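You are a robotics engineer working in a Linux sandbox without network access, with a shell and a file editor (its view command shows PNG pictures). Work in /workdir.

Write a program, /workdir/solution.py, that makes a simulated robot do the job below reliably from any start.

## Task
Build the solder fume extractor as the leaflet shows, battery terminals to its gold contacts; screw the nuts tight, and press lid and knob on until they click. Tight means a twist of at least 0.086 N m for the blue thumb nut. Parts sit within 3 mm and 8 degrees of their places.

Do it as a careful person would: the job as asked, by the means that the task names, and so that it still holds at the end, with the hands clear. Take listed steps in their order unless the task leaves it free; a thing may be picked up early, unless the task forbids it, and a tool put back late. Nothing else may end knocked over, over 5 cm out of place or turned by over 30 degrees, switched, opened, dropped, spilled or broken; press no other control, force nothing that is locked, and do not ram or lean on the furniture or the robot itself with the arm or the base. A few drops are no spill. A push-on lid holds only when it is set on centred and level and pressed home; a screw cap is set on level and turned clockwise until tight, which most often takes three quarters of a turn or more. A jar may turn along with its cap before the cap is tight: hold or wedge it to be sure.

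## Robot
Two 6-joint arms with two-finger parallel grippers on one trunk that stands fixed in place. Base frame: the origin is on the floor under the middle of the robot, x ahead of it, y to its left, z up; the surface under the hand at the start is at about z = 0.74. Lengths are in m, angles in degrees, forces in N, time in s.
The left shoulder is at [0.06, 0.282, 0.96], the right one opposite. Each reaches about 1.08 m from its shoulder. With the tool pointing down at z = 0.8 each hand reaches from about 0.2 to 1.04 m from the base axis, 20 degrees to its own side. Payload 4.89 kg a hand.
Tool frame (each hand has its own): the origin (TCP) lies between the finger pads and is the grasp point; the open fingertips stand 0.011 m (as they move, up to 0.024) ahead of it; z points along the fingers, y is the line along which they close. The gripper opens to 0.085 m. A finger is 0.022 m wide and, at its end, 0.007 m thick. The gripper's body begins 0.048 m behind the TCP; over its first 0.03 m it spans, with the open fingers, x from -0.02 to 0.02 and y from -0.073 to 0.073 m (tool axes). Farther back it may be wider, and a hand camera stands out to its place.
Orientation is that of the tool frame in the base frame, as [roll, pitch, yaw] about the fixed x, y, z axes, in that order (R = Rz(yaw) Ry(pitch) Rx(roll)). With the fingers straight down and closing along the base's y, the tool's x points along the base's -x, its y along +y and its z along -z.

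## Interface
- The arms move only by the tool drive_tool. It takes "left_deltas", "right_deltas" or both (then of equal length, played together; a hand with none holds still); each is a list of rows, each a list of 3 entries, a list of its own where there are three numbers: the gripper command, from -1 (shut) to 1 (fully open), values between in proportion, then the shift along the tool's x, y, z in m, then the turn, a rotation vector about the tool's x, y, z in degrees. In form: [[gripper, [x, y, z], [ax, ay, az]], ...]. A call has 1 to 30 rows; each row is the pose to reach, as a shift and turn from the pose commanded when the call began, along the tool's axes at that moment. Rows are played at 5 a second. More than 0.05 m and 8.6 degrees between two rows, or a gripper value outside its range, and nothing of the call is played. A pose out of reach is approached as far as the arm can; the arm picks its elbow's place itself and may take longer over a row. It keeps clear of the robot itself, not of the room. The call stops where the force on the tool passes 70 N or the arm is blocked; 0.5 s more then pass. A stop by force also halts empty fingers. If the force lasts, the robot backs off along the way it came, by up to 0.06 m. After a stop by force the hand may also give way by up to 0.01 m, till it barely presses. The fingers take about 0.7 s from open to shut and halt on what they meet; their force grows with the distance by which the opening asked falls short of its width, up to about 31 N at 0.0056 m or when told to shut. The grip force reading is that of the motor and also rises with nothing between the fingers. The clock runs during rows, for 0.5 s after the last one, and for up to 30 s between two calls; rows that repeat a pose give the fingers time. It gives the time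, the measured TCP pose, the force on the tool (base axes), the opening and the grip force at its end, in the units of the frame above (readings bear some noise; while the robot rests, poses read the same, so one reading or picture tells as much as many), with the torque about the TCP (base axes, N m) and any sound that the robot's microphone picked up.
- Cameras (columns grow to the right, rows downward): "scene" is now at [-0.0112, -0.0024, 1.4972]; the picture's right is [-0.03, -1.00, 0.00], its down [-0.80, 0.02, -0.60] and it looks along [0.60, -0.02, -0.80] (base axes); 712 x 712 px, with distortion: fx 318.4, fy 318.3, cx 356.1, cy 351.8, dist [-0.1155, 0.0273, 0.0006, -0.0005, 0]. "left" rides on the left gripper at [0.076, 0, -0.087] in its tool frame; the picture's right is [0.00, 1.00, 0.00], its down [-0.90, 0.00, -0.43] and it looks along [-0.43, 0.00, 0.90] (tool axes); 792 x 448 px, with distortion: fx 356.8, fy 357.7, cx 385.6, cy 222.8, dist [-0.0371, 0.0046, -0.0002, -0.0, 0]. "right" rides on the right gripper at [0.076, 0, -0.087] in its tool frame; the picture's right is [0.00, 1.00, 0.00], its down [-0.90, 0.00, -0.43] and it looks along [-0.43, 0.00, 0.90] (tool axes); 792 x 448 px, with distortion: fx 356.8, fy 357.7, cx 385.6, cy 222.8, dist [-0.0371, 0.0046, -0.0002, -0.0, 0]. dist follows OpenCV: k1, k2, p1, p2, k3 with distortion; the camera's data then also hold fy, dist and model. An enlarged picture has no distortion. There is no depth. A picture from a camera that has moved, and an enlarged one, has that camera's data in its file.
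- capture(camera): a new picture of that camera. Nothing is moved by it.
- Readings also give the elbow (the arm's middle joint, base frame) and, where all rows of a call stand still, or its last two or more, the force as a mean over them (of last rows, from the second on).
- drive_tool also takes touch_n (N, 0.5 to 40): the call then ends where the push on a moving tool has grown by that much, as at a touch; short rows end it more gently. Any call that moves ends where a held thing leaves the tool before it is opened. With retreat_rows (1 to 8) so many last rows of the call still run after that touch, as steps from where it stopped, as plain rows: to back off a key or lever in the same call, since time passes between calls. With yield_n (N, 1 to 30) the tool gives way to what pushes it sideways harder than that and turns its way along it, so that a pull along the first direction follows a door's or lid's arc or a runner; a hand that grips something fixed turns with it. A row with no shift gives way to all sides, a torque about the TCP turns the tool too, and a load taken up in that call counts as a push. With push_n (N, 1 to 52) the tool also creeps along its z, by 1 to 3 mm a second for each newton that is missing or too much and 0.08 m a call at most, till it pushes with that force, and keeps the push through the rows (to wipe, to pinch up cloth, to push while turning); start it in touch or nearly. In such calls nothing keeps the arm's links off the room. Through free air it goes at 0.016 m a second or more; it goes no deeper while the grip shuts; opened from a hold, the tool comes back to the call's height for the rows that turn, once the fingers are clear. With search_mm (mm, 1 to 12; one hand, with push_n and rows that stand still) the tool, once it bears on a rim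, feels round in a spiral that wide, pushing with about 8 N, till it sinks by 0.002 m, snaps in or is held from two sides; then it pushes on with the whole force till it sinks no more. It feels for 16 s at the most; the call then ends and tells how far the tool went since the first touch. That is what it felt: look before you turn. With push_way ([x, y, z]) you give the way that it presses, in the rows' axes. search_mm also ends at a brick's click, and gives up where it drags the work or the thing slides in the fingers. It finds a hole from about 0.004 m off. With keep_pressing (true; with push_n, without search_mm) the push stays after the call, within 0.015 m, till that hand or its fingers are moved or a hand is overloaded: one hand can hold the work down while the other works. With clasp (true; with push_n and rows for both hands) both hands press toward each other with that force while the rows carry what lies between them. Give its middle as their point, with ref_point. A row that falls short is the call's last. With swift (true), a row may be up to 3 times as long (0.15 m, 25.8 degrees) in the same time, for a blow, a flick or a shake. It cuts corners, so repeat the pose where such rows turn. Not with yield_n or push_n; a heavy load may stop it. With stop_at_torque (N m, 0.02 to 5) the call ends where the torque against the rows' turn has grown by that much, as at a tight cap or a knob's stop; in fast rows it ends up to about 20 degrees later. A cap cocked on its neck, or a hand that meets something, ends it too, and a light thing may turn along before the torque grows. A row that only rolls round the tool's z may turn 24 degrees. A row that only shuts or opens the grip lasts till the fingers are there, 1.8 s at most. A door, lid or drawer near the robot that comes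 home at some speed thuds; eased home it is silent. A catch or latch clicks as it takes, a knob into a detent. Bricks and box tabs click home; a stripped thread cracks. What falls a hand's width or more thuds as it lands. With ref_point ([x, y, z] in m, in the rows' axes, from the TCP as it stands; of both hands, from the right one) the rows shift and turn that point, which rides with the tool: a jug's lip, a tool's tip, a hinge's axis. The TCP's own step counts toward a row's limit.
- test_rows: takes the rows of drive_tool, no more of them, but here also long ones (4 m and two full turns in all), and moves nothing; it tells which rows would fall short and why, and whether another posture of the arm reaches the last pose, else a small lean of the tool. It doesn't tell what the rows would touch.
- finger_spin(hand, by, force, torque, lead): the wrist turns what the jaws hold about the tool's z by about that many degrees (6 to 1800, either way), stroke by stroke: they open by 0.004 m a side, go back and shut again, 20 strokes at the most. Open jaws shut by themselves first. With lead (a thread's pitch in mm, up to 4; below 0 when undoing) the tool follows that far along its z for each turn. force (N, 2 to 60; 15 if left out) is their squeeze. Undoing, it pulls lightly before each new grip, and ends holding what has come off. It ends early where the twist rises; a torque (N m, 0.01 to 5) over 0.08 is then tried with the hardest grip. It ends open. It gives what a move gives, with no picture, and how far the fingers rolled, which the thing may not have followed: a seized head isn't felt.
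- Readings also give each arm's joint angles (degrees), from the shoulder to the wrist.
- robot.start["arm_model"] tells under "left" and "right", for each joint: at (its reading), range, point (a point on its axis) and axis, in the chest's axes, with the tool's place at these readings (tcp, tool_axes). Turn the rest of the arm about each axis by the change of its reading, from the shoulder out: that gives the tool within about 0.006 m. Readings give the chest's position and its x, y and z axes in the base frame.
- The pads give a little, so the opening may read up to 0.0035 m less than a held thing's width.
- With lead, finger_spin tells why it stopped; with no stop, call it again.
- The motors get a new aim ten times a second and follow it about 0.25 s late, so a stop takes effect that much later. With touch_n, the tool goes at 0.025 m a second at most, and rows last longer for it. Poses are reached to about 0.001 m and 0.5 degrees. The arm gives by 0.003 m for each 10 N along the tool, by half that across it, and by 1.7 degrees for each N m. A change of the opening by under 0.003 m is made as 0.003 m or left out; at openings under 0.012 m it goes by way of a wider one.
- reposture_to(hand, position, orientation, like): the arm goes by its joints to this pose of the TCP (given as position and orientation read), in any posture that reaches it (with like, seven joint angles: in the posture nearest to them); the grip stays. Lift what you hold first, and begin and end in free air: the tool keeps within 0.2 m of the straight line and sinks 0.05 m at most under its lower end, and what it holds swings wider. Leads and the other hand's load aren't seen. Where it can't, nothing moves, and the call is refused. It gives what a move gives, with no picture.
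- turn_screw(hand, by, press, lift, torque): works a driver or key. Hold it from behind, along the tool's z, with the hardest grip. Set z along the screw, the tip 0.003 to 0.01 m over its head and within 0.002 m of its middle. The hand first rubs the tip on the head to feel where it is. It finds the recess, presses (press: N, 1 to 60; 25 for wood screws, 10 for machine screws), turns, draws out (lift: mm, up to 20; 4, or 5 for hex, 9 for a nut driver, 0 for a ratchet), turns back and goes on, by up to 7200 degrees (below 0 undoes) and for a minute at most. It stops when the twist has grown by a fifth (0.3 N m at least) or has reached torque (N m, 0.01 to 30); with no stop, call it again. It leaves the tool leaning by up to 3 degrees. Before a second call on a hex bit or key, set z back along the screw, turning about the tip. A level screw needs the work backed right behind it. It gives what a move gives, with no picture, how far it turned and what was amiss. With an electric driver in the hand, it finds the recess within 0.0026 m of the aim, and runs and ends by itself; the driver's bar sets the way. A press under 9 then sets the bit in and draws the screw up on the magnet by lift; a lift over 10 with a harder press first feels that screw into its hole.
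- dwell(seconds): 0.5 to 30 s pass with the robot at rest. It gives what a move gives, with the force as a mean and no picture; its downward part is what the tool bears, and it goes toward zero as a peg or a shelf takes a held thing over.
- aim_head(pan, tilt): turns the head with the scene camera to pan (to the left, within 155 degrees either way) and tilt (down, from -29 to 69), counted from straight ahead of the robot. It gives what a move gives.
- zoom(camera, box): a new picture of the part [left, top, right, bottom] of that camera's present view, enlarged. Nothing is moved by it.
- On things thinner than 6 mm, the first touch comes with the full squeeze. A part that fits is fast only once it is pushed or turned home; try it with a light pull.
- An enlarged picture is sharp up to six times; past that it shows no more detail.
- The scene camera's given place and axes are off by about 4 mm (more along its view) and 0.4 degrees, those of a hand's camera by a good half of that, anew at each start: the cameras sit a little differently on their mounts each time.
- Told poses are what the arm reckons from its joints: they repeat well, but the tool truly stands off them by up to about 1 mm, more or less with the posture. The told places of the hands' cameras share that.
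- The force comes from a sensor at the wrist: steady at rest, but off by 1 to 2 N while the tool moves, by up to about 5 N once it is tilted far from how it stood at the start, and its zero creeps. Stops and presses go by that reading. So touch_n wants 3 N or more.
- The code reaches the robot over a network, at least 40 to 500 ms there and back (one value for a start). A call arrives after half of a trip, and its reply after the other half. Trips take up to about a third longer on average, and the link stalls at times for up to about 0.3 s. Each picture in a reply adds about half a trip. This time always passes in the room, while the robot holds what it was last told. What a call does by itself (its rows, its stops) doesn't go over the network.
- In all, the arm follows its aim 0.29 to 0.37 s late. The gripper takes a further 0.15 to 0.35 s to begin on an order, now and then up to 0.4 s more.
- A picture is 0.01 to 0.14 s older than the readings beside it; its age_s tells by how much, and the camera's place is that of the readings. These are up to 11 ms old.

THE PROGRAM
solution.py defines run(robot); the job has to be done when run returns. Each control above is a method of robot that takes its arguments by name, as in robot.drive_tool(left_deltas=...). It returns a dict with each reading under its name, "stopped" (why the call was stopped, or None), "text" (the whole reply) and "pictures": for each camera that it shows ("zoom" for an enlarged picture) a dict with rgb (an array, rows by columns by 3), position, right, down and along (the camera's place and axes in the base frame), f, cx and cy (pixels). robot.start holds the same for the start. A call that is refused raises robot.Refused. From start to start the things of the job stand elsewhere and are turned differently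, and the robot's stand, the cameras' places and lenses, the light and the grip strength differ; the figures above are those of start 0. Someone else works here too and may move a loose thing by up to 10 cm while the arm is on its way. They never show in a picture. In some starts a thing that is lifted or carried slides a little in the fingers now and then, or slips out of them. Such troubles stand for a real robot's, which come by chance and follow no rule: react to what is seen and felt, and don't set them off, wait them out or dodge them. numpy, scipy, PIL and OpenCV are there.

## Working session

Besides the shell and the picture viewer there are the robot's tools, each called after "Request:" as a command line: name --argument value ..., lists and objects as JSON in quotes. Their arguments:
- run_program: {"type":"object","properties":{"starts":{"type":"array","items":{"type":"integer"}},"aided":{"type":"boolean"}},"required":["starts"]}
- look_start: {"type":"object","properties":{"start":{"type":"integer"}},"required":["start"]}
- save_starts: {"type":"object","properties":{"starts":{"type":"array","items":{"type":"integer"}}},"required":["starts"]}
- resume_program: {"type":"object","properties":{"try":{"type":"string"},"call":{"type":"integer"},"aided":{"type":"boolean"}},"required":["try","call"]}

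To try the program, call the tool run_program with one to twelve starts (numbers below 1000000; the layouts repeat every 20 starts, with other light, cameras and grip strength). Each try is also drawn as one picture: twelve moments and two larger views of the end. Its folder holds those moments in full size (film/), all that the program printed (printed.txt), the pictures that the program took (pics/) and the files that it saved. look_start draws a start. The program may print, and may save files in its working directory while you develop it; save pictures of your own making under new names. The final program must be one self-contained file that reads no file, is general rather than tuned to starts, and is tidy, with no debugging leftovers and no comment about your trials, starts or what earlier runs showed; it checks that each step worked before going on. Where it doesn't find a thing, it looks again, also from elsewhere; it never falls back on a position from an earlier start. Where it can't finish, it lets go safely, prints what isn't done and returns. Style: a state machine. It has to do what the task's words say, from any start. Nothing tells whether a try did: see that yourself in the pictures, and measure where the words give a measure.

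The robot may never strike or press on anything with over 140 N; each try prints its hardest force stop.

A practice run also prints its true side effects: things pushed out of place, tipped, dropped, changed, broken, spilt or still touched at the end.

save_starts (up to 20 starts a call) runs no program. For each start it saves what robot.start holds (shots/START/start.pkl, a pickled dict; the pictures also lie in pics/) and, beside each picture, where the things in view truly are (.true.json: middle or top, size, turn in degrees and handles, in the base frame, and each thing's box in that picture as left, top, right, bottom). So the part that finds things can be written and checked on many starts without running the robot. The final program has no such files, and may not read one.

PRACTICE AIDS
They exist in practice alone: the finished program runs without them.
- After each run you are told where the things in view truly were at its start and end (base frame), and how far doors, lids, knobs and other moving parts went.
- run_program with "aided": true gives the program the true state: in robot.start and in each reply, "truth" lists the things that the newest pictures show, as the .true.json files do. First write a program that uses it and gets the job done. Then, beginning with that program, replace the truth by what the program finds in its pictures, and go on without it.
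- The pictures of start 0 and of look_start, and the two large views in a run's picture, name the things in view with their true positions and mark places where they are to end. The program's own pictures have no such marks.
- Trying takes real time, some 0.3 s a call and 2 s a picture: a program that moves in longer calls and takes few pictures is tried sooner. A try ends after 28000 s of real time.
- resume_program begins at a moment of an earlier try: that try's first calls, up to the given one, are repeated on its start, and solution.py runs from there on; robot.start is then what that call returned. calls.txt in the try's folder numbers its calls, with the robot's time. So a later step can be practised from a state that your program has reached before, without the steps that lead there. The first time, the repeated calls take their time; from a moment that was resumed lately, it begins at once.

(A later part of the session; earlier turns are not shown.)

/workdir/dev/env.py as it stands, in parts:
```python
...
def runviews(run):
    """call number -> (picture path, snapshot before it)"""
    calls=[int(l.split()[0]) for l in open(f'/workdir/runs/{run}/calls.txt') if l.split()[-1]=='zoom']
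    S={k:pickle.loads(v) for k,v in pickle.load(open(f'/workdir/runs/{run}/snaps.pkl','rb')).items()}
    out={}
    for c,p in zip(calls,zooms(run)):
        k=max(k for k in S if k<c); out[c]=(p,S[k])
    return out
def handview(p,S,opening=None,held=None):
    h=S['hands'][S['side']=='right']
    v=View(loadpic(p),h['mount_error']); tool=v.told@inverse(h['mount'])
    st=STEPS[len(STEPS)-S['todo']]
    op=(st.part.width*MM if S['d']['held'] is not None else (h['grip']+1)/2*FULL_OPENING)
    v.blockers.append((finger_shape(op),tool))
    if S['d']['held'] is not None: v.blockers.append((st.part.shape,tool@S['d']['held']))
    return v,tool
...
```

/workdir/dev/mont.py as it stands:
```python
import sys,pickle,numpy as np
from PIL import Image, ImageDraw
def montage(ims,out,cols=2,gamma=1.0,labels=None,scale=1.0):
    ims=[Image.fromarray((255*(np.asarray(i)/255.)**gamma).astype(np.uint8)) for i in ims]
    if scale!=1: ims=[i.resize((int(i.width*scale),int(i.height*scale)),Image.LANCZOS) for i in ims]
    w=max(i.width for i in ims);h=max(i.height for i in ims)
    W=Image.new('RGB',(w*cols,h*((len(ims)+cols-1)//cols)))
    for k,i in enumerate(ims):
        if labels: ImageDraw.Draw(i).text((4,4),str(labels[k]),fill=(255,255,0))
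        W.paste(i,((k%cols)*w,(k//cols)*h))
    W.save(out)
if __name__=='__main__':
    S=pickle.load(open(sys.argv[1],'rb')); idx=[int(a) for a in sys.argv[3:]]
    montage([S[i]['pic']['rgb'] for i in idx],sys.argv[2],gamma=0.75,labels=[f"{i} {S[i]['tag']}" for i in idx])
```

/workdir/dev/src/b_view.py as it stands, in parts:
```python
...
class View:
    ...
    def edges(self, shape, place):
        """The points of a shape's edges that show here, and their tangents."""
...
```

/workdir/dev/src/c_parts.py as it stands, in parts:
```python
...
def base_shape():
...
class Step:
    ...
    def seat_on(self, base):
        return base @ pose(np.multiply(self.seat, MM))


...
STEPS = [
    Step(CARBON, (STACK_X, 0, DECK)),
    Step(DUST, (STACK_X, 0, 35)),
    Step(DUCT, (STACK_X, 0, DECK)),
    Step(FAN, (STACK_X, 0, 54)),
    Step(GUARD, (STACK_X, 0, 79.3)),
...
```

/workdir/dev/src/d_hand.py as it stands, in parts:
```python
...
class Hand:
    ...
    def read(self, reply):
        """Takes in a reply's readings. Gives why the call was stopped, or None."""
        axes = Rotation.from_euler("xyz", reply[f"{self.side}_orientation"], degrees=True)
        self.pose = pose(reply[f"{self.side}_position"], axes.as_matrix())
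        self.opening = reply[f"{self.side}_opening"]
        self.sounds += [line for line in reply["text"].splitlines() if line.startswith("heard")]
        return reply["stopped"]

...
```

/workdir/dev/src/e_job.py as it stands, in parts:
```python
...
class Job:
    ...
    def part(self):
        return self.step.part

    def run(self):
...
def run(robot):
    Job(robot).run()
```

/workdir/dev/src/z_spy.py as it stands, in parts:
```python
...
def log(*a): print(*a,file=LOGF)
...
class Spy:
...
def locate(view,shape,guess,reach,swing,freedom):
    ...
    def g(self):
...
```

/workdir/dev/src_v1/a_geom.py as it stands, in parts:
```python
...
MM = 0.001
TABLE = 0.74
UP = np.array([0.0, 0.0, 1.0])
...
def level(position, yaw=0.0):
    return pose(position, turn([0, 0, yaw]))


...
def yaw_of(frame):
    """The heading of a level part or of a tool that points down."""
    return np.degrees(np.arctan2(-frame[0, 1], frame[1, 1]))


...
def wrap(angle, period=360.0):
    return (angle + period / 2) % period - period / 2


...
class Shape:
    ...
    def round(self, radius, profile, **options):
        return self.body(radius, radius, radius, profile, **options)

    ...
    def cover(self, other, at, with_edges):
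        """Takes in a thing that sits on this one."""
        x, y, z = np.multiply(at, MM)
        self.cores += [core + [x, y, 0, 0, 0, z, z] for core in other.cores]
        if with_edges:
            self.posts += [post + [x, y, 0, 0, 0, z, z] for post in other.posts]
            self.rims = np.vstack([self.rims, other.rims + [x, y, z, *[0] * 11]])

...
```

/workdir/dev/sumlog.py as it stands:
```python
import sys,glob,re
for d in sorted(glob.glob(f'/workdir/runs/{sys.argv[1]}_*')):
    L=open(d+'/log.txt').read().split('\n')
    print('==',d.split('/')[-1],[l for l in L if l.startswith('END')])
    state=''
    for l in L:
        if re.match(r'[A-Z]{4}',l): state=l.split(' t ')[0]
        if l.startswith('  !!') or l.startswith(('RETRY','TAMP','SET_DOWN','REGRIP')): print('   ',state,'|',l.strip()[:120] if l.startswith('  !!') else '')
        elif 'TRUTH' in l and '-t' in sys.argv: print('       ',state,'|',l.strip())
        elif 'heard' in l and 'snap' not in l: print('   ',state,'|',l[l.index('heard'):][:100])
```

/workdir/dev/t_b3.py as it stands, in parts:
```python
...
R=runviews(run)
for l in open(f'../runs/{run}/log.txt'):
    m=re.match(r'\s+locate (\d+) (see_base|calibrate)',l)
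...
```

```bash
cd /workdir/dev; python3 sumlog.py 012 | cut -c1-150 | grep -v "go home"; for s in 44 48; do grep -A22 "^INSERT speed" ../runs/012_start$s/log.txt | cut -c1-200 | head -30; done
```

```text
== 012_start40 ['END 0 left; t 1354.2 real 2721']
    VERIFY thumb nut call 203 | !! Trouble("the base isn't where it was")
== 012_start41 ['END 0 left; t 1399.4 real 2712']
    MEASURE carbon filter call 24 | !! Trouble("a close look doesn't show it")
== 012_start42 ['END 0 left; t 1329.6 real 2679']
    VERIFY thumb nut call 178 | !! Trouble("the base isn't where it was")
== 012_start43 ['END 0 left; t 1360.9 real 2720']
    TAMP speed knob call 393 | 
== 012_start44 ['END 1 left; t 1828.7 real 3465']
    CARRY thumb nut call 165 | !! Trouble("the base isn't where it was")
    CARRY thumb nut call 170 | !! Trouble("the base isn't where it was")
    VERIFY thumb nut call 238 | !! Trouble("the base isn't where it was")
    VERIFY thumb nut call 282 | !! Trouble("the base isn't where it was")
    VERIFY thumb nut call 322 | !! Trouble("the base isn't where it was")
    VERIFY thumb nut call 328 | !! Trouble("the base isn't where it was")
    ALIGN battery call 353 | !! Trouble("the base isn't where it was")
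    ALIGN battery call 372 | !! Trouble("the base isn't where it was")
    ALIGN battery call 386 | !! Trouble("the base isn't where it was")
    ALIGN battery call 405 | !! Trouble("the base isn't where it was")
    RETRY battery lid call 460 | 
    TAMP speed knob call 505 | 
    TAMP speed knob call 514 | 
    TAMP speed knob call 523 | 
    TAMP speed knob call 532 | 
== 012_start45 ['END 0 left; t 1350.2 real 2640']
== 012_start46 ['END 7 left; t 755.1 real 1260']
    MEASURE fan duct call 84 | !! Trouble("a close look doesn't show it")
    CARRY thumb nut call 180 | !! Trouble("the base isn't where it was")
    SCOUT thumb nut call 183 | heard: thud', 'stopped in row 10 (left hand): the held thing left the tool']
    SCOUT thumb nut call 183 | !! Trouble('the left hand was stopped: stopped in row 10 (left hand): the held thing left the tool; the commanded pose 
    CARRY thumb nut call 207 | !! Trouble("the base isn't where it was")
    CARRY thumb nut call 220 | !! Trouble("the base isn't where it was")
    CARRY thumb nut call 231 | !! Trouble("the base isn't where it was")
    CARRY thumb nut call 244 | !! Trouble("the base isn't where it was")
    CARRY thumb nut call 254 | !! Trouble("the base isn't where it was")
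    CARRY thumb nut call 267 | !! Trouble("the base isn't where it was")
    CARRY thumb nut call 277 | !! Trouble("the base isn't where it was")
== 012_start47 ['END 0 left; t 1315.8 real 2705']
    CARRY thumb nut call 197 | !! Trouble("the base isn't where it was")
    CARRY thumb nut call 202 | !! Trouble("the base isn't where it was")
    RETRY thumb nut call 223 | 
== 012_start48 ['END 1 left; t 1504.0 real 3070']
    RETRY fan duct call 94 | 
    CARRY fan call 121 | !! Trouble('the left hand was stopped: stopped in row 4 (left hand): the held thing left the tool; the commanded pose is
    RETRY battery lid call 393 | 
    TAMP speed knob call 440 | 
    TAMP speed knob call 449 | 
    TAMP speed knob call 458 | 
    TAMP speed knob call 467 | 
== 012_start49 ['END 0 left; t 1306.2 real 2662']
== 012_start50 ['END 0 left; t 1410.5 real 2769']
    ALIGN fan duct call 93 | !! Trouble("it doesn't sit in the fingers as it should")
    ALIGN fan duct call 99 | !! Trouble("it doesn't sit in the fingers as it should")
    ALIGN fan duct call 105 | !! Trouble('it met something above its seat')
    TAMP speed knob call 399 | 
== 012_start51 ['END 0 left; t 1380.5 real 2723']
INSERT speed knob call 494 t 1689 real 3228
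     # 495 1692.0 right {'touch_n': 4} [0.694, -0.0352, 0.8071] [-180.0, -0.1, -174.8] F [0.5, -0.2, -0.4] 0.0194 z 37.2 []
     # 499 1696.8 right {'touch_n': 4} [0.694, -0.0354, 0.8048] [-180.0, -0.1, -174.8] F [0.5, -0.3, 0.4] 0.0194 z 34.9 ['stopped in row 7 (right hand): touch; the ']
PRESS speed knob call 499 t 1697 real 3237
     # 500 1699.9 right {'push_n': 27} [0.6951, -0.035, 0.7857] [180.0, 0.1, -174.7] F [-4.0, -3.5, 26.9] 0.0201 z 15.8 ['heard: snap']
     # 501 1702.3 right {'push_n': 2} [0.6951, -0.035, 0.7857] [180.0, 0.1, -174.7] F [3.6, 0.4, 0.0] 0.0201 z 15.8 []
RELEASE speed knob call 501 t 1702 real 3252
VERIFY speed knob call 503 t 1706 real 3264
    locate 504 see_base [624.  -41.2 739.3] [ 0.  -0.   5.4] 0.69 off [ 0.1  0.2 -0.7]
    rigid 504 0.79 [-0.  -0.  -0.1]
    locate 505 see_placed [692.  -35.  768.8] [-0.4  0.7  5.4] 0.93 off [-1.8 -0.4  3.6]
    locate 505 see_placed [691.7 -35.  769.5] [-0.2  0.7  5.4] 0.94 off [-2.  -0.3  0.2]
    locate 505 see_placed [691.4 -35.1 770.5] [-0.3  0.5  5.4] 0.87 off [-2.3 -0.4 -3.8]
    base [624.  -41.2 739.2] [ 0.  -0.   5.4]
TAMP speed knob call 505 t 1706 real 3267
     # 507 1714.7 right {'touch_n': 4} [0.6924, -0.0353, 0.8059] [180.0, 0.1, -174.7] F [0.5, 0.0, -0.2] 0.0  []
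     # 508 1717.9 right {'push_n': 27} [0.6924, -0.0353, 0.8057] [-180.0, 0.4, -174.7] F [-4.1, -3.1, 26.1] 0.0  []
     # 509 1721.0 right {'push_n': 38} [0.6925, -0.0351, 0.8057] [180.0, 0.3, -174.8] F [-6.7, -4.4, 37.8] 0.0  []
     # 510 1723.4 right {'push_n': 2} [0.692, -0.0351, 0.8059] [180.0, 0.0, -174.8] F [2.2, 0.0, 2.3] 0.0  []
VERIFY speed knob call 512 t 1728 real 3297
    locate 513 see_base [624.3 -41.3 739.3] [ 0.  -0.   5.3] 0.75 off [ 0.2 -0.  -0.7]
    rigid 513 0.82 [-0.  -0.  -0.1]
    locate 514 see_placed [692.1 -35.  769. ] [-0.3  0.6  5.4] 0.94 off [-1.9 -0.3  3.7]
INSERT speed knob call 427 t 1356 real 2842
     # 428 1359.1 right {'touch_n': 4} [0.6378, -0.0975, 0.8069] [179.5, 0.3, 89.9] F [0.3, -0.1, 0.9] 0.0192 z 38.1 []
     # 434 1365.6 right {'touch_n': 4} [0.6374, -0.0983, 0.8045] [179.7, -0.4, 90.5] F [0.6, 0.2, 1.2] 0.0192 z 35.7 ['stopped in row 4 (right hand): touch; the ']
PRESS speed knob call 434 t 1366 real 2852
     # 435 1368.7 right {'push_n': 27} [0.6378, -0.0977, 0.7866] [179.8, -0.3, 90.4] F [-5.7, 0.6, 25.9] 0.0199 z 17.8 ['heard: snap']
     # 436 1371.1 right {'push_n': 2} [0.6378, -0.0977, 0.7866] [179.8, -0.3, 90.4] F [1.0, 3.6, 1.2] 0.0199 z 17.8 []
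RELEASE speed knob call 436 t 1371 real 2870
VERIFY speed knob call 438 t 1375 real 2877
    locate 439 see_base [637.3 -26.7 739.3] [ -0.    0.  -89.7] 0.76 off [-0.2  0.  -0.7]
    rigid 439 0.82 [ 0.  -0.  -0.1]
    locate 440 see_placed [638.1 -95.2 768.7] [  0.6   0.1 -89.7] 0.92 off [0.5 1.5 3.5]
    locate 440 see_placed [638.  -94.5 770.4] [  0.    0.8 -89.7] 0.94 off [0.3 2.2 1.1]
    locate 440 see_placed [638.  -94.3 773.5] [ -0.   -0.2 -89.7] 0.64 off [ 0.4  2.5 -0.8]
    base [637.3 -26.7 739.3] [ -0.    0.  -89.7]
TAMP speed knob call 440 t 1375 real 2881
     # 442 1383.8 right {'touch_n': 4} [0.6382, -0.0945, 0.8066] [179.8, -0.1, 90.1] F [0.3, -0.1, 0.9] 0.0  []
     # 443 1387.0 right {'push_n': 27} [0.6386, -0.0944, 0.8061] [179.7, 0.0, 90.1] F [-7.0, -3.3, 27.2] 0.0  []
     # 444 1390.2 right {'push_n': 38} [0.6387, -0.0945, 0.8061] [179.6, 0.1, 90.1] F [-9.4, -4.2, 37.9] 0.0  []
     # 445 1392.5 right {'push_n': 2} [0.6387, -0.0946, 0.8063] [179.8, -0.1, 90.1] F [0.1, -0.2, 1.3] 0.0  []
VERIFY speed knob call 447 t 1397 real 2911
    locate 448 see_base [637.3 -26.6 739.3] [ -0.    0.  -89.7] 0.80 off [ 0.   0.1 -0.7]
    rigid 448 0.87 [-0.  -0.  -0.1]
    locate 449 see_placed [637.7 -94.9 768.7] [  0.    0.8 -89.7] 0.91 off [0.  1.7 3.5]
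```

```bash
cd /workdir/dev; for s in 40 42 44 46 47; do echo == $s; grep -B2 "base isn't where" ../runs/012_start$s/log.txt | grep -v "^--" | grep -v '!!' | cut -c1-120 | paste - - | head -12; done; for s in 40 41 42 43 44 45 46 47 48 49 50 51; do echo -n "$s: "; grep " rigid " ../runs/012_start$s/log.txt | awk '{print $3}' | sort -n | head -12 | tr '\n' ' '; echo; grep " mount " ../runs/012_start$s/log.txt; done; ls ../runs/012_start46/*.jpg ../runs/012_start44/*.jpg ../runs/012_start40/*.jpg
```

```text
== 40
    locate 204 see_base [570.2 -39.7 740.4] [  0.   -0.  -37.2] 0.79 off [-1.3 -0.2  0.4]	    rigid 204 0.55 [ 0.3  0.  -0. ]
== 42
    locate 179 see_base [668.1  15.9 740.2] [  0.    0.  152.1] 0.81 off [0.6 0.9 0.2]	    rigid 179 0.52 [-0.1 -0.2 -0.1]
== 44
    locate 167 see_base [627.7 -42.1 740.1] [-0.   0.   6.1] 0.85 off [ 0.5 -0.7  0.1]	    rigid 167 0.48 [-0.4 -0.1  0. ]
    locate 172 see_base [589.7 -87.8 740.5] [  0.    0.  -84.3] 0.67 off [-2.   0.1  0.5]	    rigid 172 0.29 [-0.2  0.1 -0.2]
    locate 239 see_base [627.2 -42.7 739.5] [-0.   0.   4.7] 0.78 off [ 0.5 -0.9 -0.5]	    rigid 239 0.60 [-0.1  0.3 -0.2]
    locate 283 see_base [625.9 -41.7 739.8] [-0.   0.   3.8] 0.70 off [-0.3 -0.4 -0.2]	    rigid 283 0.57 [ 0.   0.1 -0.1]
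    locate 323 see_base [625.7 -42.  739.9] [-0.  0.  4.] 0.67 off [ 0.6 -1.8 -0.1]	    rigid 323 0.52 [ 0.   0.2 -0.1]
    locate 330 see_base [587.7 -87.3 739.6] [ -0.    0.  -83.4] 0.56 off [ 1.7  0.1 -0.4]	    rigid 330 0.35 [-0.2  0.  -0.1]
    locate 357 see_base [624.4 -40.5 739.5] [-0.  -0.   6.9] 0.72 off [ 0.3  0.6 -0.5]	    rigid 357 0.55 [ 0.  -0.  -0.2]
    locate 376 see_base [624.6 -40.7 739.6] [-0.   0.   6.8] 0.74 off [ 0.5  0.3 -0.4]	    rigid 376 0.59 [ 0.   0.  -0.2]
    locate 390 see_base [624.7 -40.6 739.6] [-0.   0.   6.8] 0.72 off [ 0.8  0.6 -0.4]	    rigid 390 0.55 [ 0.  -0.  -0.2]
    locate 409 see_base [624.7 -40.6 739.6] [-0.   0.   6.8] 0.72 off [ 0.6  0.6 -0.4]	    rigid 409 0.56 [ 0.  -0.  -0.2]
== 46
    locate 182 see_base [570.8 -75.2 740.2] [  -0.     0.  -154.1] 0.79 off [ 0.4 -0.4  0.2]	    rigid 182 0.55 [-0.1  0.1 -0. ]
    locate 209 see_base [571.  -75.5 740.1] [  -0.    -0.  -153.5] 0.79 off [-0.8  0.1  0.1]	    rigid 209 0.48 [-0.  -0.2 -0. ]
    locate 222 see_base [570.8 -75.2 740. ] [  -0.    -0.  -153.8] 0.75 off [ 0.  -0.4  0. ]	    rigid 222 0.48 [-0.  -0.3 -0.2]
    locate 233 see_base [570.8 -75.5 740.3] [  -0.    -0.  -153.5] 0.80 off [-1.1  0.1  0.3]	    rigid 233 0.50 [-0.  -0.2  0.1]
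    locate 246 see_base [570.8 -75.4 740.1] [  -0.    -0.  -153.6] 0.79 off [-0.5  0.1  0.1]	    rigid 246 0.45 [-0.  -0.1 -0. ]
    locate 256 see_base [571.  -75.6 740.1] [  -0.    -0.  -153.3] 0.81 off [-0.8 -0.1  0.1]	    rigid 256 0.60 [-0.1  0.2  0.1]
    locate 269 see_base [571.  -75.5 740.1] [  -0.    -0.  -153.3] 0.81 off [-0.1 -0.2  0.1]	    rigid 269 0.61 [-0.2  0.2 -0. ]
    locate 279 see_base [571.1 -75.3 740.2] [  -0.    -0.  -153.5] 0.81 off [-0.7  0.2  0.2]	    rigid 279 0.52 [-0.  -0.2 -0. ]
== 47
    locate 199 see_base [ 617.2 -152.   740.2] [-0.  -0.  26.2] 0.74 off [-1.4  0.7  0.2]	    rigid 199 0.56 [ 0.3 -0.3 -0.2]
    locate 204 see_base [ 617.1 -151.6  740.1] [-0.  -0.  26.4] 0.76 off [-1.2  1.   0.1]	    rigid 204 0.61 [-0.  -0.  -0.1]
40: 0.55 0.69 0.79 0.79 0.79 0.80 0.83 0.83 0.83 0.84 0.85 0.85 
    mount [1.26 0.76 4.23] [ 0.216  0.248 -0.01 ] miss 0.58
    mount [ 0.01  1.58 -6.41] [ 0.115 -0.023  0.038] miss 0.38
41: 0.72 0.76 0.77 0.80 0.82 0.84 0.84 0.86 0.86 0.86 0.86 0.87 
    mount [0.48 1.77 1.61] [0.014 0.169 0.008] miss 0.27
    mount [ 1.43  1.13 -0.28] [-0.272  0.021 -0.058] miss 0.58
42: 0.52 0.68 0.77 0.83 0.84 0.85 0.86 0.86 0.87 0.87 0.87 0.88 
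    mount [-0.46 -0.21  0.57] [-0.018 -0.162 -0.131] miss 0.17
    mount [-0.97 -1.38  0.71] [0.336 0.066 0.046] miss 0.55
43: 0.80 0.81 0.81 0.82 0.84 0.84 0.84 0.84 0.84 0.85 0.86 0.87 
    mount [3.2  0.53 3.86] [ 0.057 -0.358  0.322] miss 0.43
    mount [0.02 0.41 1.66] [-0.1    0.034 -0.154] miss 0.28
44: 0.29 0.35 0.48 0.52 0.55 0.55 0.56 0.57 0.59 0.60 0.63 0.65 
    mount [0.98 1.19 1.87] [-0.156  0.299 -0.14 ] miss 0.38
    mount [-1.   -1.93  5.57] [ 0.038 -0.219 -0.275] miss 0.24
45: 0.73 0.76 0.79 0.81 0.83 0.84 0.84 0.84 0.85 0.85 0.85 0.85 
    mount [-0.06 -0.75  3.38] [-0.037  0.151 -0.31 ] miss 0.20
    mount [-0.31  1.24 -0.03] [-0.167 -0.106 -0.039] miss 0.26
46: 0.45 0.48 0.48 0.50 0.52 0.55 0.60 0.61 0.65 0.82 0.83 0.85 
    mount [ 2.43 -3.83  0.72] [-0.201  0.079  0.068] miss 0.15
    mount [ 0.24 -0.96  2.15] [-0.102 -0.177 -0.086] miss 0.37
47: 0.56 0.61 0.62 0.67 0.71 0.78 0.81 0.82 0.83 0.83 0.84 0.84 
    mount [ 2.9  -0.79  3.85] [-0.006  0.031  0.047] miss 0.15
    mount [-0.56 -0.71 -0.59] [ 0.032  0.08  -0.168] miss 0.21
48: 0.70 0.82 0.82 0.84 0.85 0.85 0.85 0.85 0.86 0.86 0.86 0.86 
    mount [ 4.6  -1.67 -0.24] [-0.047 -0.027 -0.004] miss 0.37
    mount [ 1.02 -0.33 -2.39] [-0.027 -0.223 -0.334] miss 0.36
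49: 0.68 0.78 0.82 0.83 0.83 0.84 0.86 0.86 0.86 0.87 0.87 0.87 
    mount [-0.   -0.94  3.16] [-0.119  0.111 -0.104] miss 1.18
    mount [-0.33  2.2   4.27] [ 0.22  -0.244  0.064] miss 0.62
50: 0.64 0.64 0.70 0.74 0.75 0.75 0.76 0.77 0.78 0.79 0.81 0.81 
    mount [-1.17  0.33 -5.19] [-0.17  -0.062 -0.171] miss 0.14
    mount [-0.05  0.5   7.09] [0.239 0.158 0.123] miss 0.33
51: 0.63 0.78 0.81 0.82 0.82 0.84 0.84 0.85 0.85 0.86 0.86 0.87 
    mount [ 1.52 -3.08  1.1 ] [-0.172  0.072 -0.059] miss 0.20
    mount [ 2.91 -1.28 -0.01] [-0.342 -0.056  0.14 ] miss 0.23
../runs/012_start44/f330_see_base.jpg
../runs/012_start44/f479_see_base.jpgls: cannot access '../runs/012_start46/*.jpg': No such file or directory
ls: cannot access '../runs/012_start40/*.jpg': No such file or directory
```

```bash
cd /workdir/dev; grep -A24 "^GRASP fan call" ../runs/012_start48/log.txt | cut -c1-220 | head -34; echo; grep -A22 "^GRASP thumb" ../runs/012_start46/log.txt | cut -c1-220 | head -24; echo; grep -A48 "^GRASP fan duct" ../runs/012_start50/log.txt | cut -c1-200 | head -52; ls ../runs/012_start50/*.jpg
```

```text
GRASP fan call 114 t 236 real 454
     # 116 240.3 left {'touch_n': 4} [0.5478, 0.1455, 0.7728] [-180.0, -0.1, 180.0] F [0.7, -0.4, 0.2] 0.0738  []
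CARRY fan call 121 t 247 real 461
     # 122 248.5 left {} [0.5471, 0.1461, 0.9041] [-179.9, 0.3, -179.6] F [0.7, -0.9, 0.5] 0.05 z 135.5 ['stopped in row 4 (left hand): the held thing left the tool']
  !! Trouble('the left hand was stopped: stopped in row 4 (left hand): the held thing left the tool; the commanded pose is now the measured one')
RECOVER fan call 122 t 248 real 462
SURVEY fan call 124 t 251 real 465
   base [638.1 -21.4 740. ] [ -0.   -0.  -86.9] [('battery lid', array([ 561., -282.]), -90), ('battery', array([ 558., -217.]), -90), ('fan', array([551., 121.]), 12), ('finger guard', array([658., 228.]), 0), ('speed k
APPROACH fan call 131 t 256 real 497
    search 133 fan [('0.98', '[543.6 130.8 744. ] [-0.  -0.  12.7]'), ('0.59', '[543.7 130.8 743.6] [ -0.   -0.  -17.4]')]
MEASURE fan call 133 t 279 real 511
    locate 135 measure [543.6 131.1 744.1] [ 0.  -0.  12.7] 1.00 off [0.  0.3 0.2]
    locate 135 measure [543.6 131.1 744.1] [ 0.  -0.  12.7] 1.00 off [-1.8 -0.   4.2]
    locate 135 measure [543.6 131.1 744.2] [ 0.  -0.  12.7] 1.00 off [ 1.9  0.7 -3.8]
GRASP fan call 135 t 283 real 515
     # 137 287.6 left {'touch_n': 4} [0.5438, 0.1305, 0.7726] [180.0, 0.1, -167.5] F [0.6, -0.3, 0.5] 0.0738  []
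CARRY fan call 140 t 292 real 523
    locate 142 see_base [638.4 -21.3 739.5] [ -0.   -0.  -86.9] 0.82 off [ 0.2  0.  -0.5]
    rigid 142 0.97 [-0.1  0.1  0.2]
ALIGN fan call 142 t 295 real 528
     # 144 299.2 left {'touch_n': 4} [0.6363, 0.0203, 0.87] [179.8, -0.7, -177.3] F [0.9, -0.3, -0.2] 0.0598 z 102.5 []
    locate 145 see_held [635.8  21.7 842.1] [-0.1  0.2  2.9] 0.96 off [-0.4  1.7  0.1]
    locate 146 see_base [638.4 -21.3 739.6] [  0.    0.  -86.9] 0.86 off [ 0.1 -0.1 -0.4]
    rigid 146 0.97 [-0.1  0.1  0.2]
    base [638.3 -21.2 739.9] [ -0.   -0.  -86.9]
    held [ 0.31  1.43 27.67] tilt 0.5
INSERT fan call 146 t 299 real 535
     # 147 302.0 left {'touch_n': 4} [0.6362, 0.0194, 0.8638] [179.8, -0.6, -177.3] F [0.8, -0.3, -0.1] 0.0598 z 96.3 []
     # 153 309.1 left {'touch_n': 4} [0.6369, 0.0195, 0.8568] [179.9, -0.2, -177.3] F [1.0, -0.2, 0.1] 0.0598 z 89.3 []
     # 154 312.1 left {'touch_n': 4} [0.6367, 0.0192, 0.8248] [179.4, -0.6, -177.3] F [1.2, -0.7, 0.0] 0.0598 z 57.3 []
     # 155 313.6 left {'touch_n': 4} [0.6366, 0.0191, 0.8222] [179.4, -0.5, -177.3] F [0.5, -0.3, 0.9] 0.0598 z 54.7 ['stopped in row 5 (left hand): touch; the c']
RELEASE fan call 155 t 314 real 547
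VERIFY fan call 157 t 317 real 549
    locate 158 see_base [638.1 -21.3 739.8] [ -0.   -0.  -86.9] 0.73 off [-0.1 -0.1 -0.2]

GRASP thumb nut call 176 t 366 real 615
     # 178 370.0 left {'touch_n': 4} [0.6137, 0.0737, 0.78] [-180.0, 0.0, -179.8] F [0.6, -0.5, 0.9] 0.032  []
CARRY thumb nut call 180 t 374 real 622
    locate 182 see_base [570.8 -75.2 740.2] [  -0.     0.  -154.1] 0.79 off [ 0.4 -0.4  0.2]
    rigid 182 0.55 [-0.1  0.1 -0. ]
  !! Trouble("the base isn't where it was")
RECOVER thumb nut call 182 t 377 real 627
SCOUT thumb nut call 183 t 379 real 629
     # 190 408.3 left {} [0.3553, -0.1945, 0.9522] [179.8, 0.1, 179.9] F [0.0, 0.2, 0.6] 0.0083 z 175.3 ['heard: thud', 'stopped in row 10 (left hand): the held thing left the tool']
  !! Trouble('the left hand was stopped: stopped in row 10 (left hand): the held thing left the tool; the commanded pose is now the measured one')
RECOVER thumb nut call 190 t 408 real 682
   TRUTH 191 blue thumb nut [0.354, -0.197, 0.75] -102.0 tilt 0
SURVEY thumb nut call 192 t 412 real 684
   base [571.8 -75.6 740. ] [  -0.    -0.  -154.2] [('battery lid', array([ 555., -335.]), 86), ('battery', array([ 562., -272.]), -93), ('thumb nut', array([625., 125.]), 0), ('speed knob', array([ 554., -398.]), 0), ('
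APPROACH thumb nut call 199 t 418 real 718
    search 201 thumb nut [('0.76', '[618.4 124.  744.7] [-0. -0.  0.]')]
MEASURE thumb nut call 201 t 448 real 734
    locate 203 measure [619.1 124.  743.6] [0. 0. 0.] 0.96 off [ 0.7  0.  -1.1]
    locate 203 measure [619.2 124.  743.4] [0. 0. 0.] 0.95 off [-1.   0.   2.7]
    locate 203 measure [618.8 124.  744.2] [0. 0. 0.] 0.96 off [ 2.2  0.  -4.6]
GRASP thumb nut call 203 t 452 real 737
     # 205 456.0 left {'touch_n': 4} [0.6191, 0.1243, 0.7811] [-179.9, 0.1, -180.0] F [0.1, -0.3, 0.7] 0.0317  []
CARRY thumb nut call 207 t 460 real 742
    locate 209 see_base [571.  -75.5 740.1] [  -0.    -0.  -153.5] 0.79 off [-0.8  0.1  0.1]

GRASP fan duct call 86 t 199 real 407
     # 88 204.2 left {'touch_n': 4} [0.5987, 0.2375, 0.7771] [180.0, -0.1, 179.5] F [-0.2, -0.1, 0.3] 0.0744  []
CARRY fan duct call 91 t 209 real 414
    locate 93 see_base [648.5 -35.  740.4] [   0.     0.  -165.5] 0.88 off [2.7 0.9 0.4]
    rigid 93 0.88 [-0.2 -0.  -0. ]
ALIGN fan duct call 93 t 214 real 419
     # 95 218.3 left {'touch_n': 4} [0.6892, -0.025, 0.876] [-179.7, -0.3, -165.4] F [0.0, -0.4, -0.2] 0.06 z 102.6 []
    locate 96 see_held [687.6 -25.  842.2] [-0.2  0.1 14.4] 0.42 off [-1.6 -0.6 -0.3]
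  !! Trouble("it doesn't sit in the fingers as it should")
RECOVER fan duct call 96 t 218 real 424
CARRY fan duct call 97 t 221 real 425
    locate 99 see_base [648.5 -35.  740.7] [   0.     0.  -165.6] 0.91 off [0.2 0.  0.7]
    rigid 99 0.87 [-0.2 -0.  -0.1]
ALIGN fan duct call 99 t 223 real 428
     # 101 227.7 left {'touch_n': 4} [0.6894, -0.0251, 0.8754] [179.9, -0.1, -165.4] F [-0.5, -0.1, 0.4] 0.06 z 101.8 []
    locate 102 see_held [687.5 -25.9 842.2] [ 0.2  0.  13.2] 0.43 off [-1.6 -1.4 -0.2]
  !! Trouble("it doesn't sit in the fingers as it should")
RECOVER fan duct call 102 t 228 real 435
CARRY fan duct call 103 t 231 real 437
    locate 105 see_base [648.4 -35.  740.6] [   0.     0.  -165.6] 0.91 off [0.1 0.  0.6]
    rigid 105 0.88 [-0.2 -0.  -0.1]
ALIGN fan duct call 105 t 232 real 441
     # 107 237.2 left {'touch_n': 4} [0.6891, -0.0249, 0.8768] [180.0, 0.3, -165.4] F [-0.2, 0.7, 1.2] 0.06 z 103.3 ['stopped in row 7 (left hand): touch; the c']
  !! Trouble('it met something above its seat')
RECOVER fan duct call 107 t 237 real 445
CARRY fan duct call 108 t 239 real 446
    locate 110 see_base [648.6 -35.  740.5] [   0.     0.  -165.5] 0.88 off [0.4 0.  0.5]
    rigid 110 0.83 [-0.3 -0.1 -0. ]
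ALIGN fan duct call 110 t 241 real 450
     # 112 245.5 left {'touch_n': 4} [0.6889, -0.0244, 0.8765] [-179.8, -0.3, -165.0] F [0.4, 0.8, 1.5] 0.06 z 103.0 []
    locate 113 see_held [689.  -25.  843.8] [-0.1  0.1 16.1] 0.29 off [ 0.4 -1.2  0.6]
    locate 114 see_base [648.7 -34.9 740.7] [  -0.     0.  -165.5] 0.88 off [0.4 0.1 0.7]
    rigid 114 0.87 [-0.3 -0.  -0.1]
    base [648.4 -35.  740.4] [  -0.     0.  -165.4]
    held [-0.4  -0.93 43.7 ] tilt 0.5
INSERT fan duct call 114 t 246 real 458
     # 115 249.2 left {'touch_n': 4} [0.6887, -0.0234, 0.8791] [-179.2, 0.1, -165.5] F [-0.2, 0.0, 0.1] 0.06 z 95.0 []
     # 116 251.6 left {'touch_n': 4} [0.6889, -0.0235, 0.8737] [-179.2, 0.1, -165.5] F [0.0, 0.1, 0.1] 0.06 z 89.6 []
     # 117 257.0 left {'touch_n': 4} [0.6882, -0.0236, 0.8091] [-179.2, 0.1, -165.5] F [0.3, 0.4, 0.6] 0.06 z 25.0 []
     # 118 259.2 left {'touch_n': 4} [0.6883, -0.024, 0.8061] [-179.3, 0.0, -165.5] F [-0.2, 0.0, 1.5] 0.06 z 22.0 ['stopped in row 7 (left hand): touch; the c']
RELEASE fan duct call 118 t 259 real 469
VERIFY fan duct call 120 t 263 real 472
    locate 121 see_base [648.5 -35.  740.1] [  -0.     0.  -165.4] 0.70 off [ 0.1 -0.1  0.1]
    rigid 121 0.88 [-0.1 -0.   0. ]
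    locate 122 see_placed [688.4 -24.5 762.5] [  -0.3   -0.  -165.6] 1.00 off [-0.7 -0.   0.3]
    locate 122 see_placed [688.4 -24.5 762.5] [  -0.4    0.  -165.6] 1.00 off [-0.7 -0.  -3.6]
    locate 122 see_placed [686.6 -26.2 771.7] [  -2.8    0.9 -165.3] 0.44 off [-2.5 -1.7  0.6]
    base [648.5 -35.1 740.2] [  -0.     0.  -165.4]
APPROACH fan call 122 t 263 real 476
../runs/012_start50/f096_see_held.jpg
../runs/012_start50/f102_see_held.jpg
../runs/012_start50/f113_see_held.jpg
../runs/012_start50/f136_see_held.jpg
../runs/012_start50/f145_see_base.jpg
../runs/012_start50/f168_see_base.jpg
../runs/012_start50/f395_see_held.jpg
```

```bash
cd /workdir/dev; python3 - <<'E'
from mont import *
montage([np.array(Image.open(f'../runs/012_start50/{n}.jpg')) for n in ('f096_see_held','f102_see_held','f113_see_held','f136_see_held','f395_see_held','f145_see_base')],'v/a.png',scale=0.9)
E
grep -B3 -A7 -E "locate (136|395) see_held" ../runs/012_start50/log.txt | cut -c1-170; grep "    held" ../runs/012_start50/log.txt
```

```text
    rigid 133 0.91 [ 0.5  0.1 -0.2]
ALIGN fan call 133 t 287 real 497
     # 135 291.9 left {'touch_n': 4} [0.6879, -0.0247, 0.8706] [-179.7, 0.3, -165.4] F [0.0, -0.1, 0.3] 0.06 z 102.3 []
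    locate 136 see_held [686.6 -26.5 842.2] [-0.4 -0.1 14.4] 0.43 off [-1.6 -1.8 -0.4]
    locate 137 see_base [647.4 -35.4 740.8] [  -0.     0.  -165.4] 0.86 off [-0.7 -0.5  0.8]
    rigid 137 0.77 [-0.1 -0.1 -0.1]
    base [647.3 -35.5 740.5] [  -0.     0.  -165.4]
    held [-0.19 -1.18 33.73] tilt 0.1
INSERT fan call 137 t 292 real 505
     # 138 295.3 left {'touch_n': 4} [0.6883, -0.0237, 0.8696] [-179.8, -0.2, -165.4] F [0.2, -0.1, -0.2] 0.06 z 95.4 []
     # 140 298.9 left {'touch_n': 4} [0.6878, -0.0237, 0.863] [179.7, 0.1, -165.4] F [1.1, -0.4, -0.1] 0.06 z 88.8 []
--
     # 392 1371.5 right {'push_n': 27} [0.5812, -0.0511, 0.7858] [179.9, 0.3, -163.9] F [-4.5, -4.0, 26.5] 0.0196 z 16.6 []
     # 393 1374.9 right {'push_n': 38} [0.5812, -0.0511, 0.7858] [179.9, 0.3, -163.8] F [-7.4, -5.6, 37.9] 0.0196 z 16.6 []
     # 394 1377.5 right {'push_n': 2} [0.5804, -0.0513, 0.7861] [179.6, 0.3, -163.9] F [0.1, -0.5, 2.3] 0.0196 z 16.9 []
    locate 395 see_held [582.5 -50.  757.8] [ 0.   0.  16.5] 0.59 off [1.8 1.3 0.8]
RELEASE speed knob call 395 t 1378 real 2721
VERIFY speed knob call 397 t 1383 real 2731
    locate 398 see_base [647.4 -32.1 739. ] [   0.    -0.  -164.1] 0.86 off [ 0.4 -0.1 -1. ]
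    rigid 398 0.81 [0.1 0.  0.1]
    locate 399 see_placed [579.1 -51.4 766.6] [  -1.6    0.8 -163.9] 0.96 off [-1.2  0.1  1.6]
    locate 399 see_placed [578.9 -51.3 767.2] [  -1.6    1.4 -163.9] 0.98 off [-1.4  0.2 -1.9]
    locate 399 see_placed [577.7 -51.7 772. ] [   0.3    1.2 -163.9] 0.83 off [-2.5 -0.2 -2.1]
    held [-0.32  0.43 27.42] tilt 0.3
    held [ 0.03  0.38 26.41] tilt 0.2
    held [-0.4  -0.93 43.7 ] tilt 0.5
    held [-0.19 -1.18 33.73] tilt 0.1
    held [-0.2  -1.21 25.99] tilt 0.3
    held [-0.82 -1.33 37.36] tilt 0.5
    held [-0.92 -1.39 36.35] tilt 0.1
    held [ 0.19 -1.36 35.58] tilt 0.4
    held [-0.28 -1.33 36.14] tilt 0.2
    held [ 0.18  0.67 30.09] tilt 0.2
    held [-0.01  0.34 28.42] tilt 0.2
    held [ 0.29  0.33 29.3 ] tilt 0.5
```

View /workdir/dev/v/a.png

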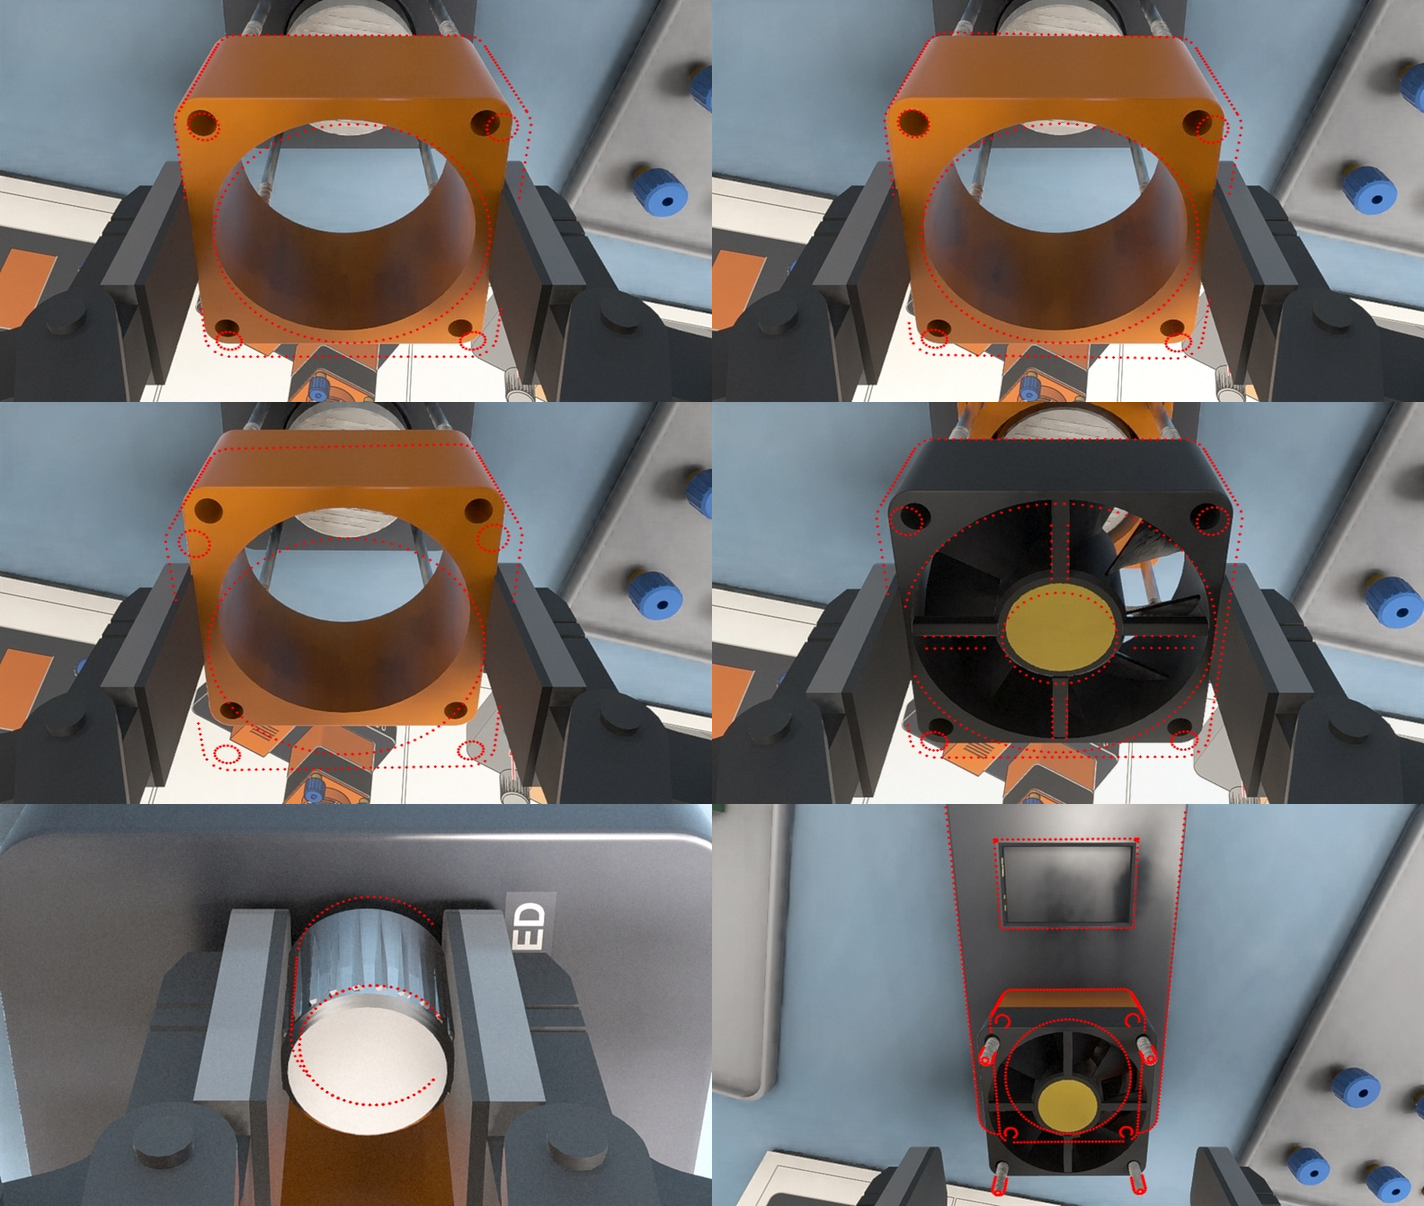

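```bash
cd /workdir/dev; cat > t_b4.py <<'E'
exec(open('env.py').read())
import re
from multiprocessing import Pool
def job(run):
    R=runviews(run); out=[]
    L=open(f'../runs/{run}/log.txt').read().split('\n')
    for i,l in enumerate(L):
        m=re.match(r'\s+locate (\d+) see_base',l)
        if not m: continue
        c=int(m.group(1)); p,S=R[c]
        if S['todo']>7 or (c%2 and float(L[i+1].split()[2])>0.7): continue
        v,tool=handview(p,S)
        b=S['d']['base']; g=level([*b[:2,3],TABLE],yaw_of(b))
        if S['d']['placed']:
            st=STEPS[12-S['todo']]; v.blockers.append((st.part.shape,st.seat_on(g@level(UP*st.proud*MM*(not S['d']['home'])))))
        sh=base_shape()
        for st in STEPS[:12-S['todo']]: sh.cover(st.part.shape,st.seat,st.fixing!='lay')
        pl,s=locate(v,sh,g,0.015 if S['state']=='carry' else 0.008,4,(4,4,0.5,0,0,3))
        old=np.array([float(x) for x in re.findall(r'-?\d+\.?\d*',l[l.index('['):l.index('off')])])
        out.append('%s %d %s %s %d old %.2f/%s new %.2f d %s yaw %.1f z %.1f n %d'%(run[-2:],c,S['side'][0],S['state'][:6],S['todo'],old[6],L[i+1].split()[2],s,np.round(pl[:2,3]*1000-old[:2],1),wrap(yaw_of(pl)-old[5]),pl[2,3]*1000,len(v.edges(sh,pl)[0])))
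    return out
with Pool(2) as P: res=sum(P.map(job,[f'012_start{k}' for k in range(40,52)],1),[])
open('b4.txt','w').write('\n'.join(res))
sh=np.array([float(r.split('new ')[1][:4]) for r in res]); print(len(res),np.percentile(sh,[0,2,5,10,25,50]))
for r,s in zip(res,sh):
    if s<0.76: print(r)
E
time OMP_NUM_THREADS=1 python3 t_b4.py
```

```text
188 [0.3    0.7648 0.84   0.85   0.89   0.92  ]
44 172 l carry 7 old 0.67/0.29 new 0.30 d [-0.1  0.1] yaw 0.1 z 739.9 n 391
44 330 r verify 4 old 0.56/0.35 new 0.67 d [-1.7  0.5] yaw -1.3 z 739.4 n 947
46 209 l carry 7 old 0.79/0.48 new 0.75 d [-1.4  0.3] yaw -0.2 z 740.6 n 302
46 256 l carry 7 old 0.81/0.60 new 0.66 d [-1.1  0.1] yaw 0.2 z 739.2 n 305
real	0m41.713s
user	1m20.709s
sys	0m0.785s
```

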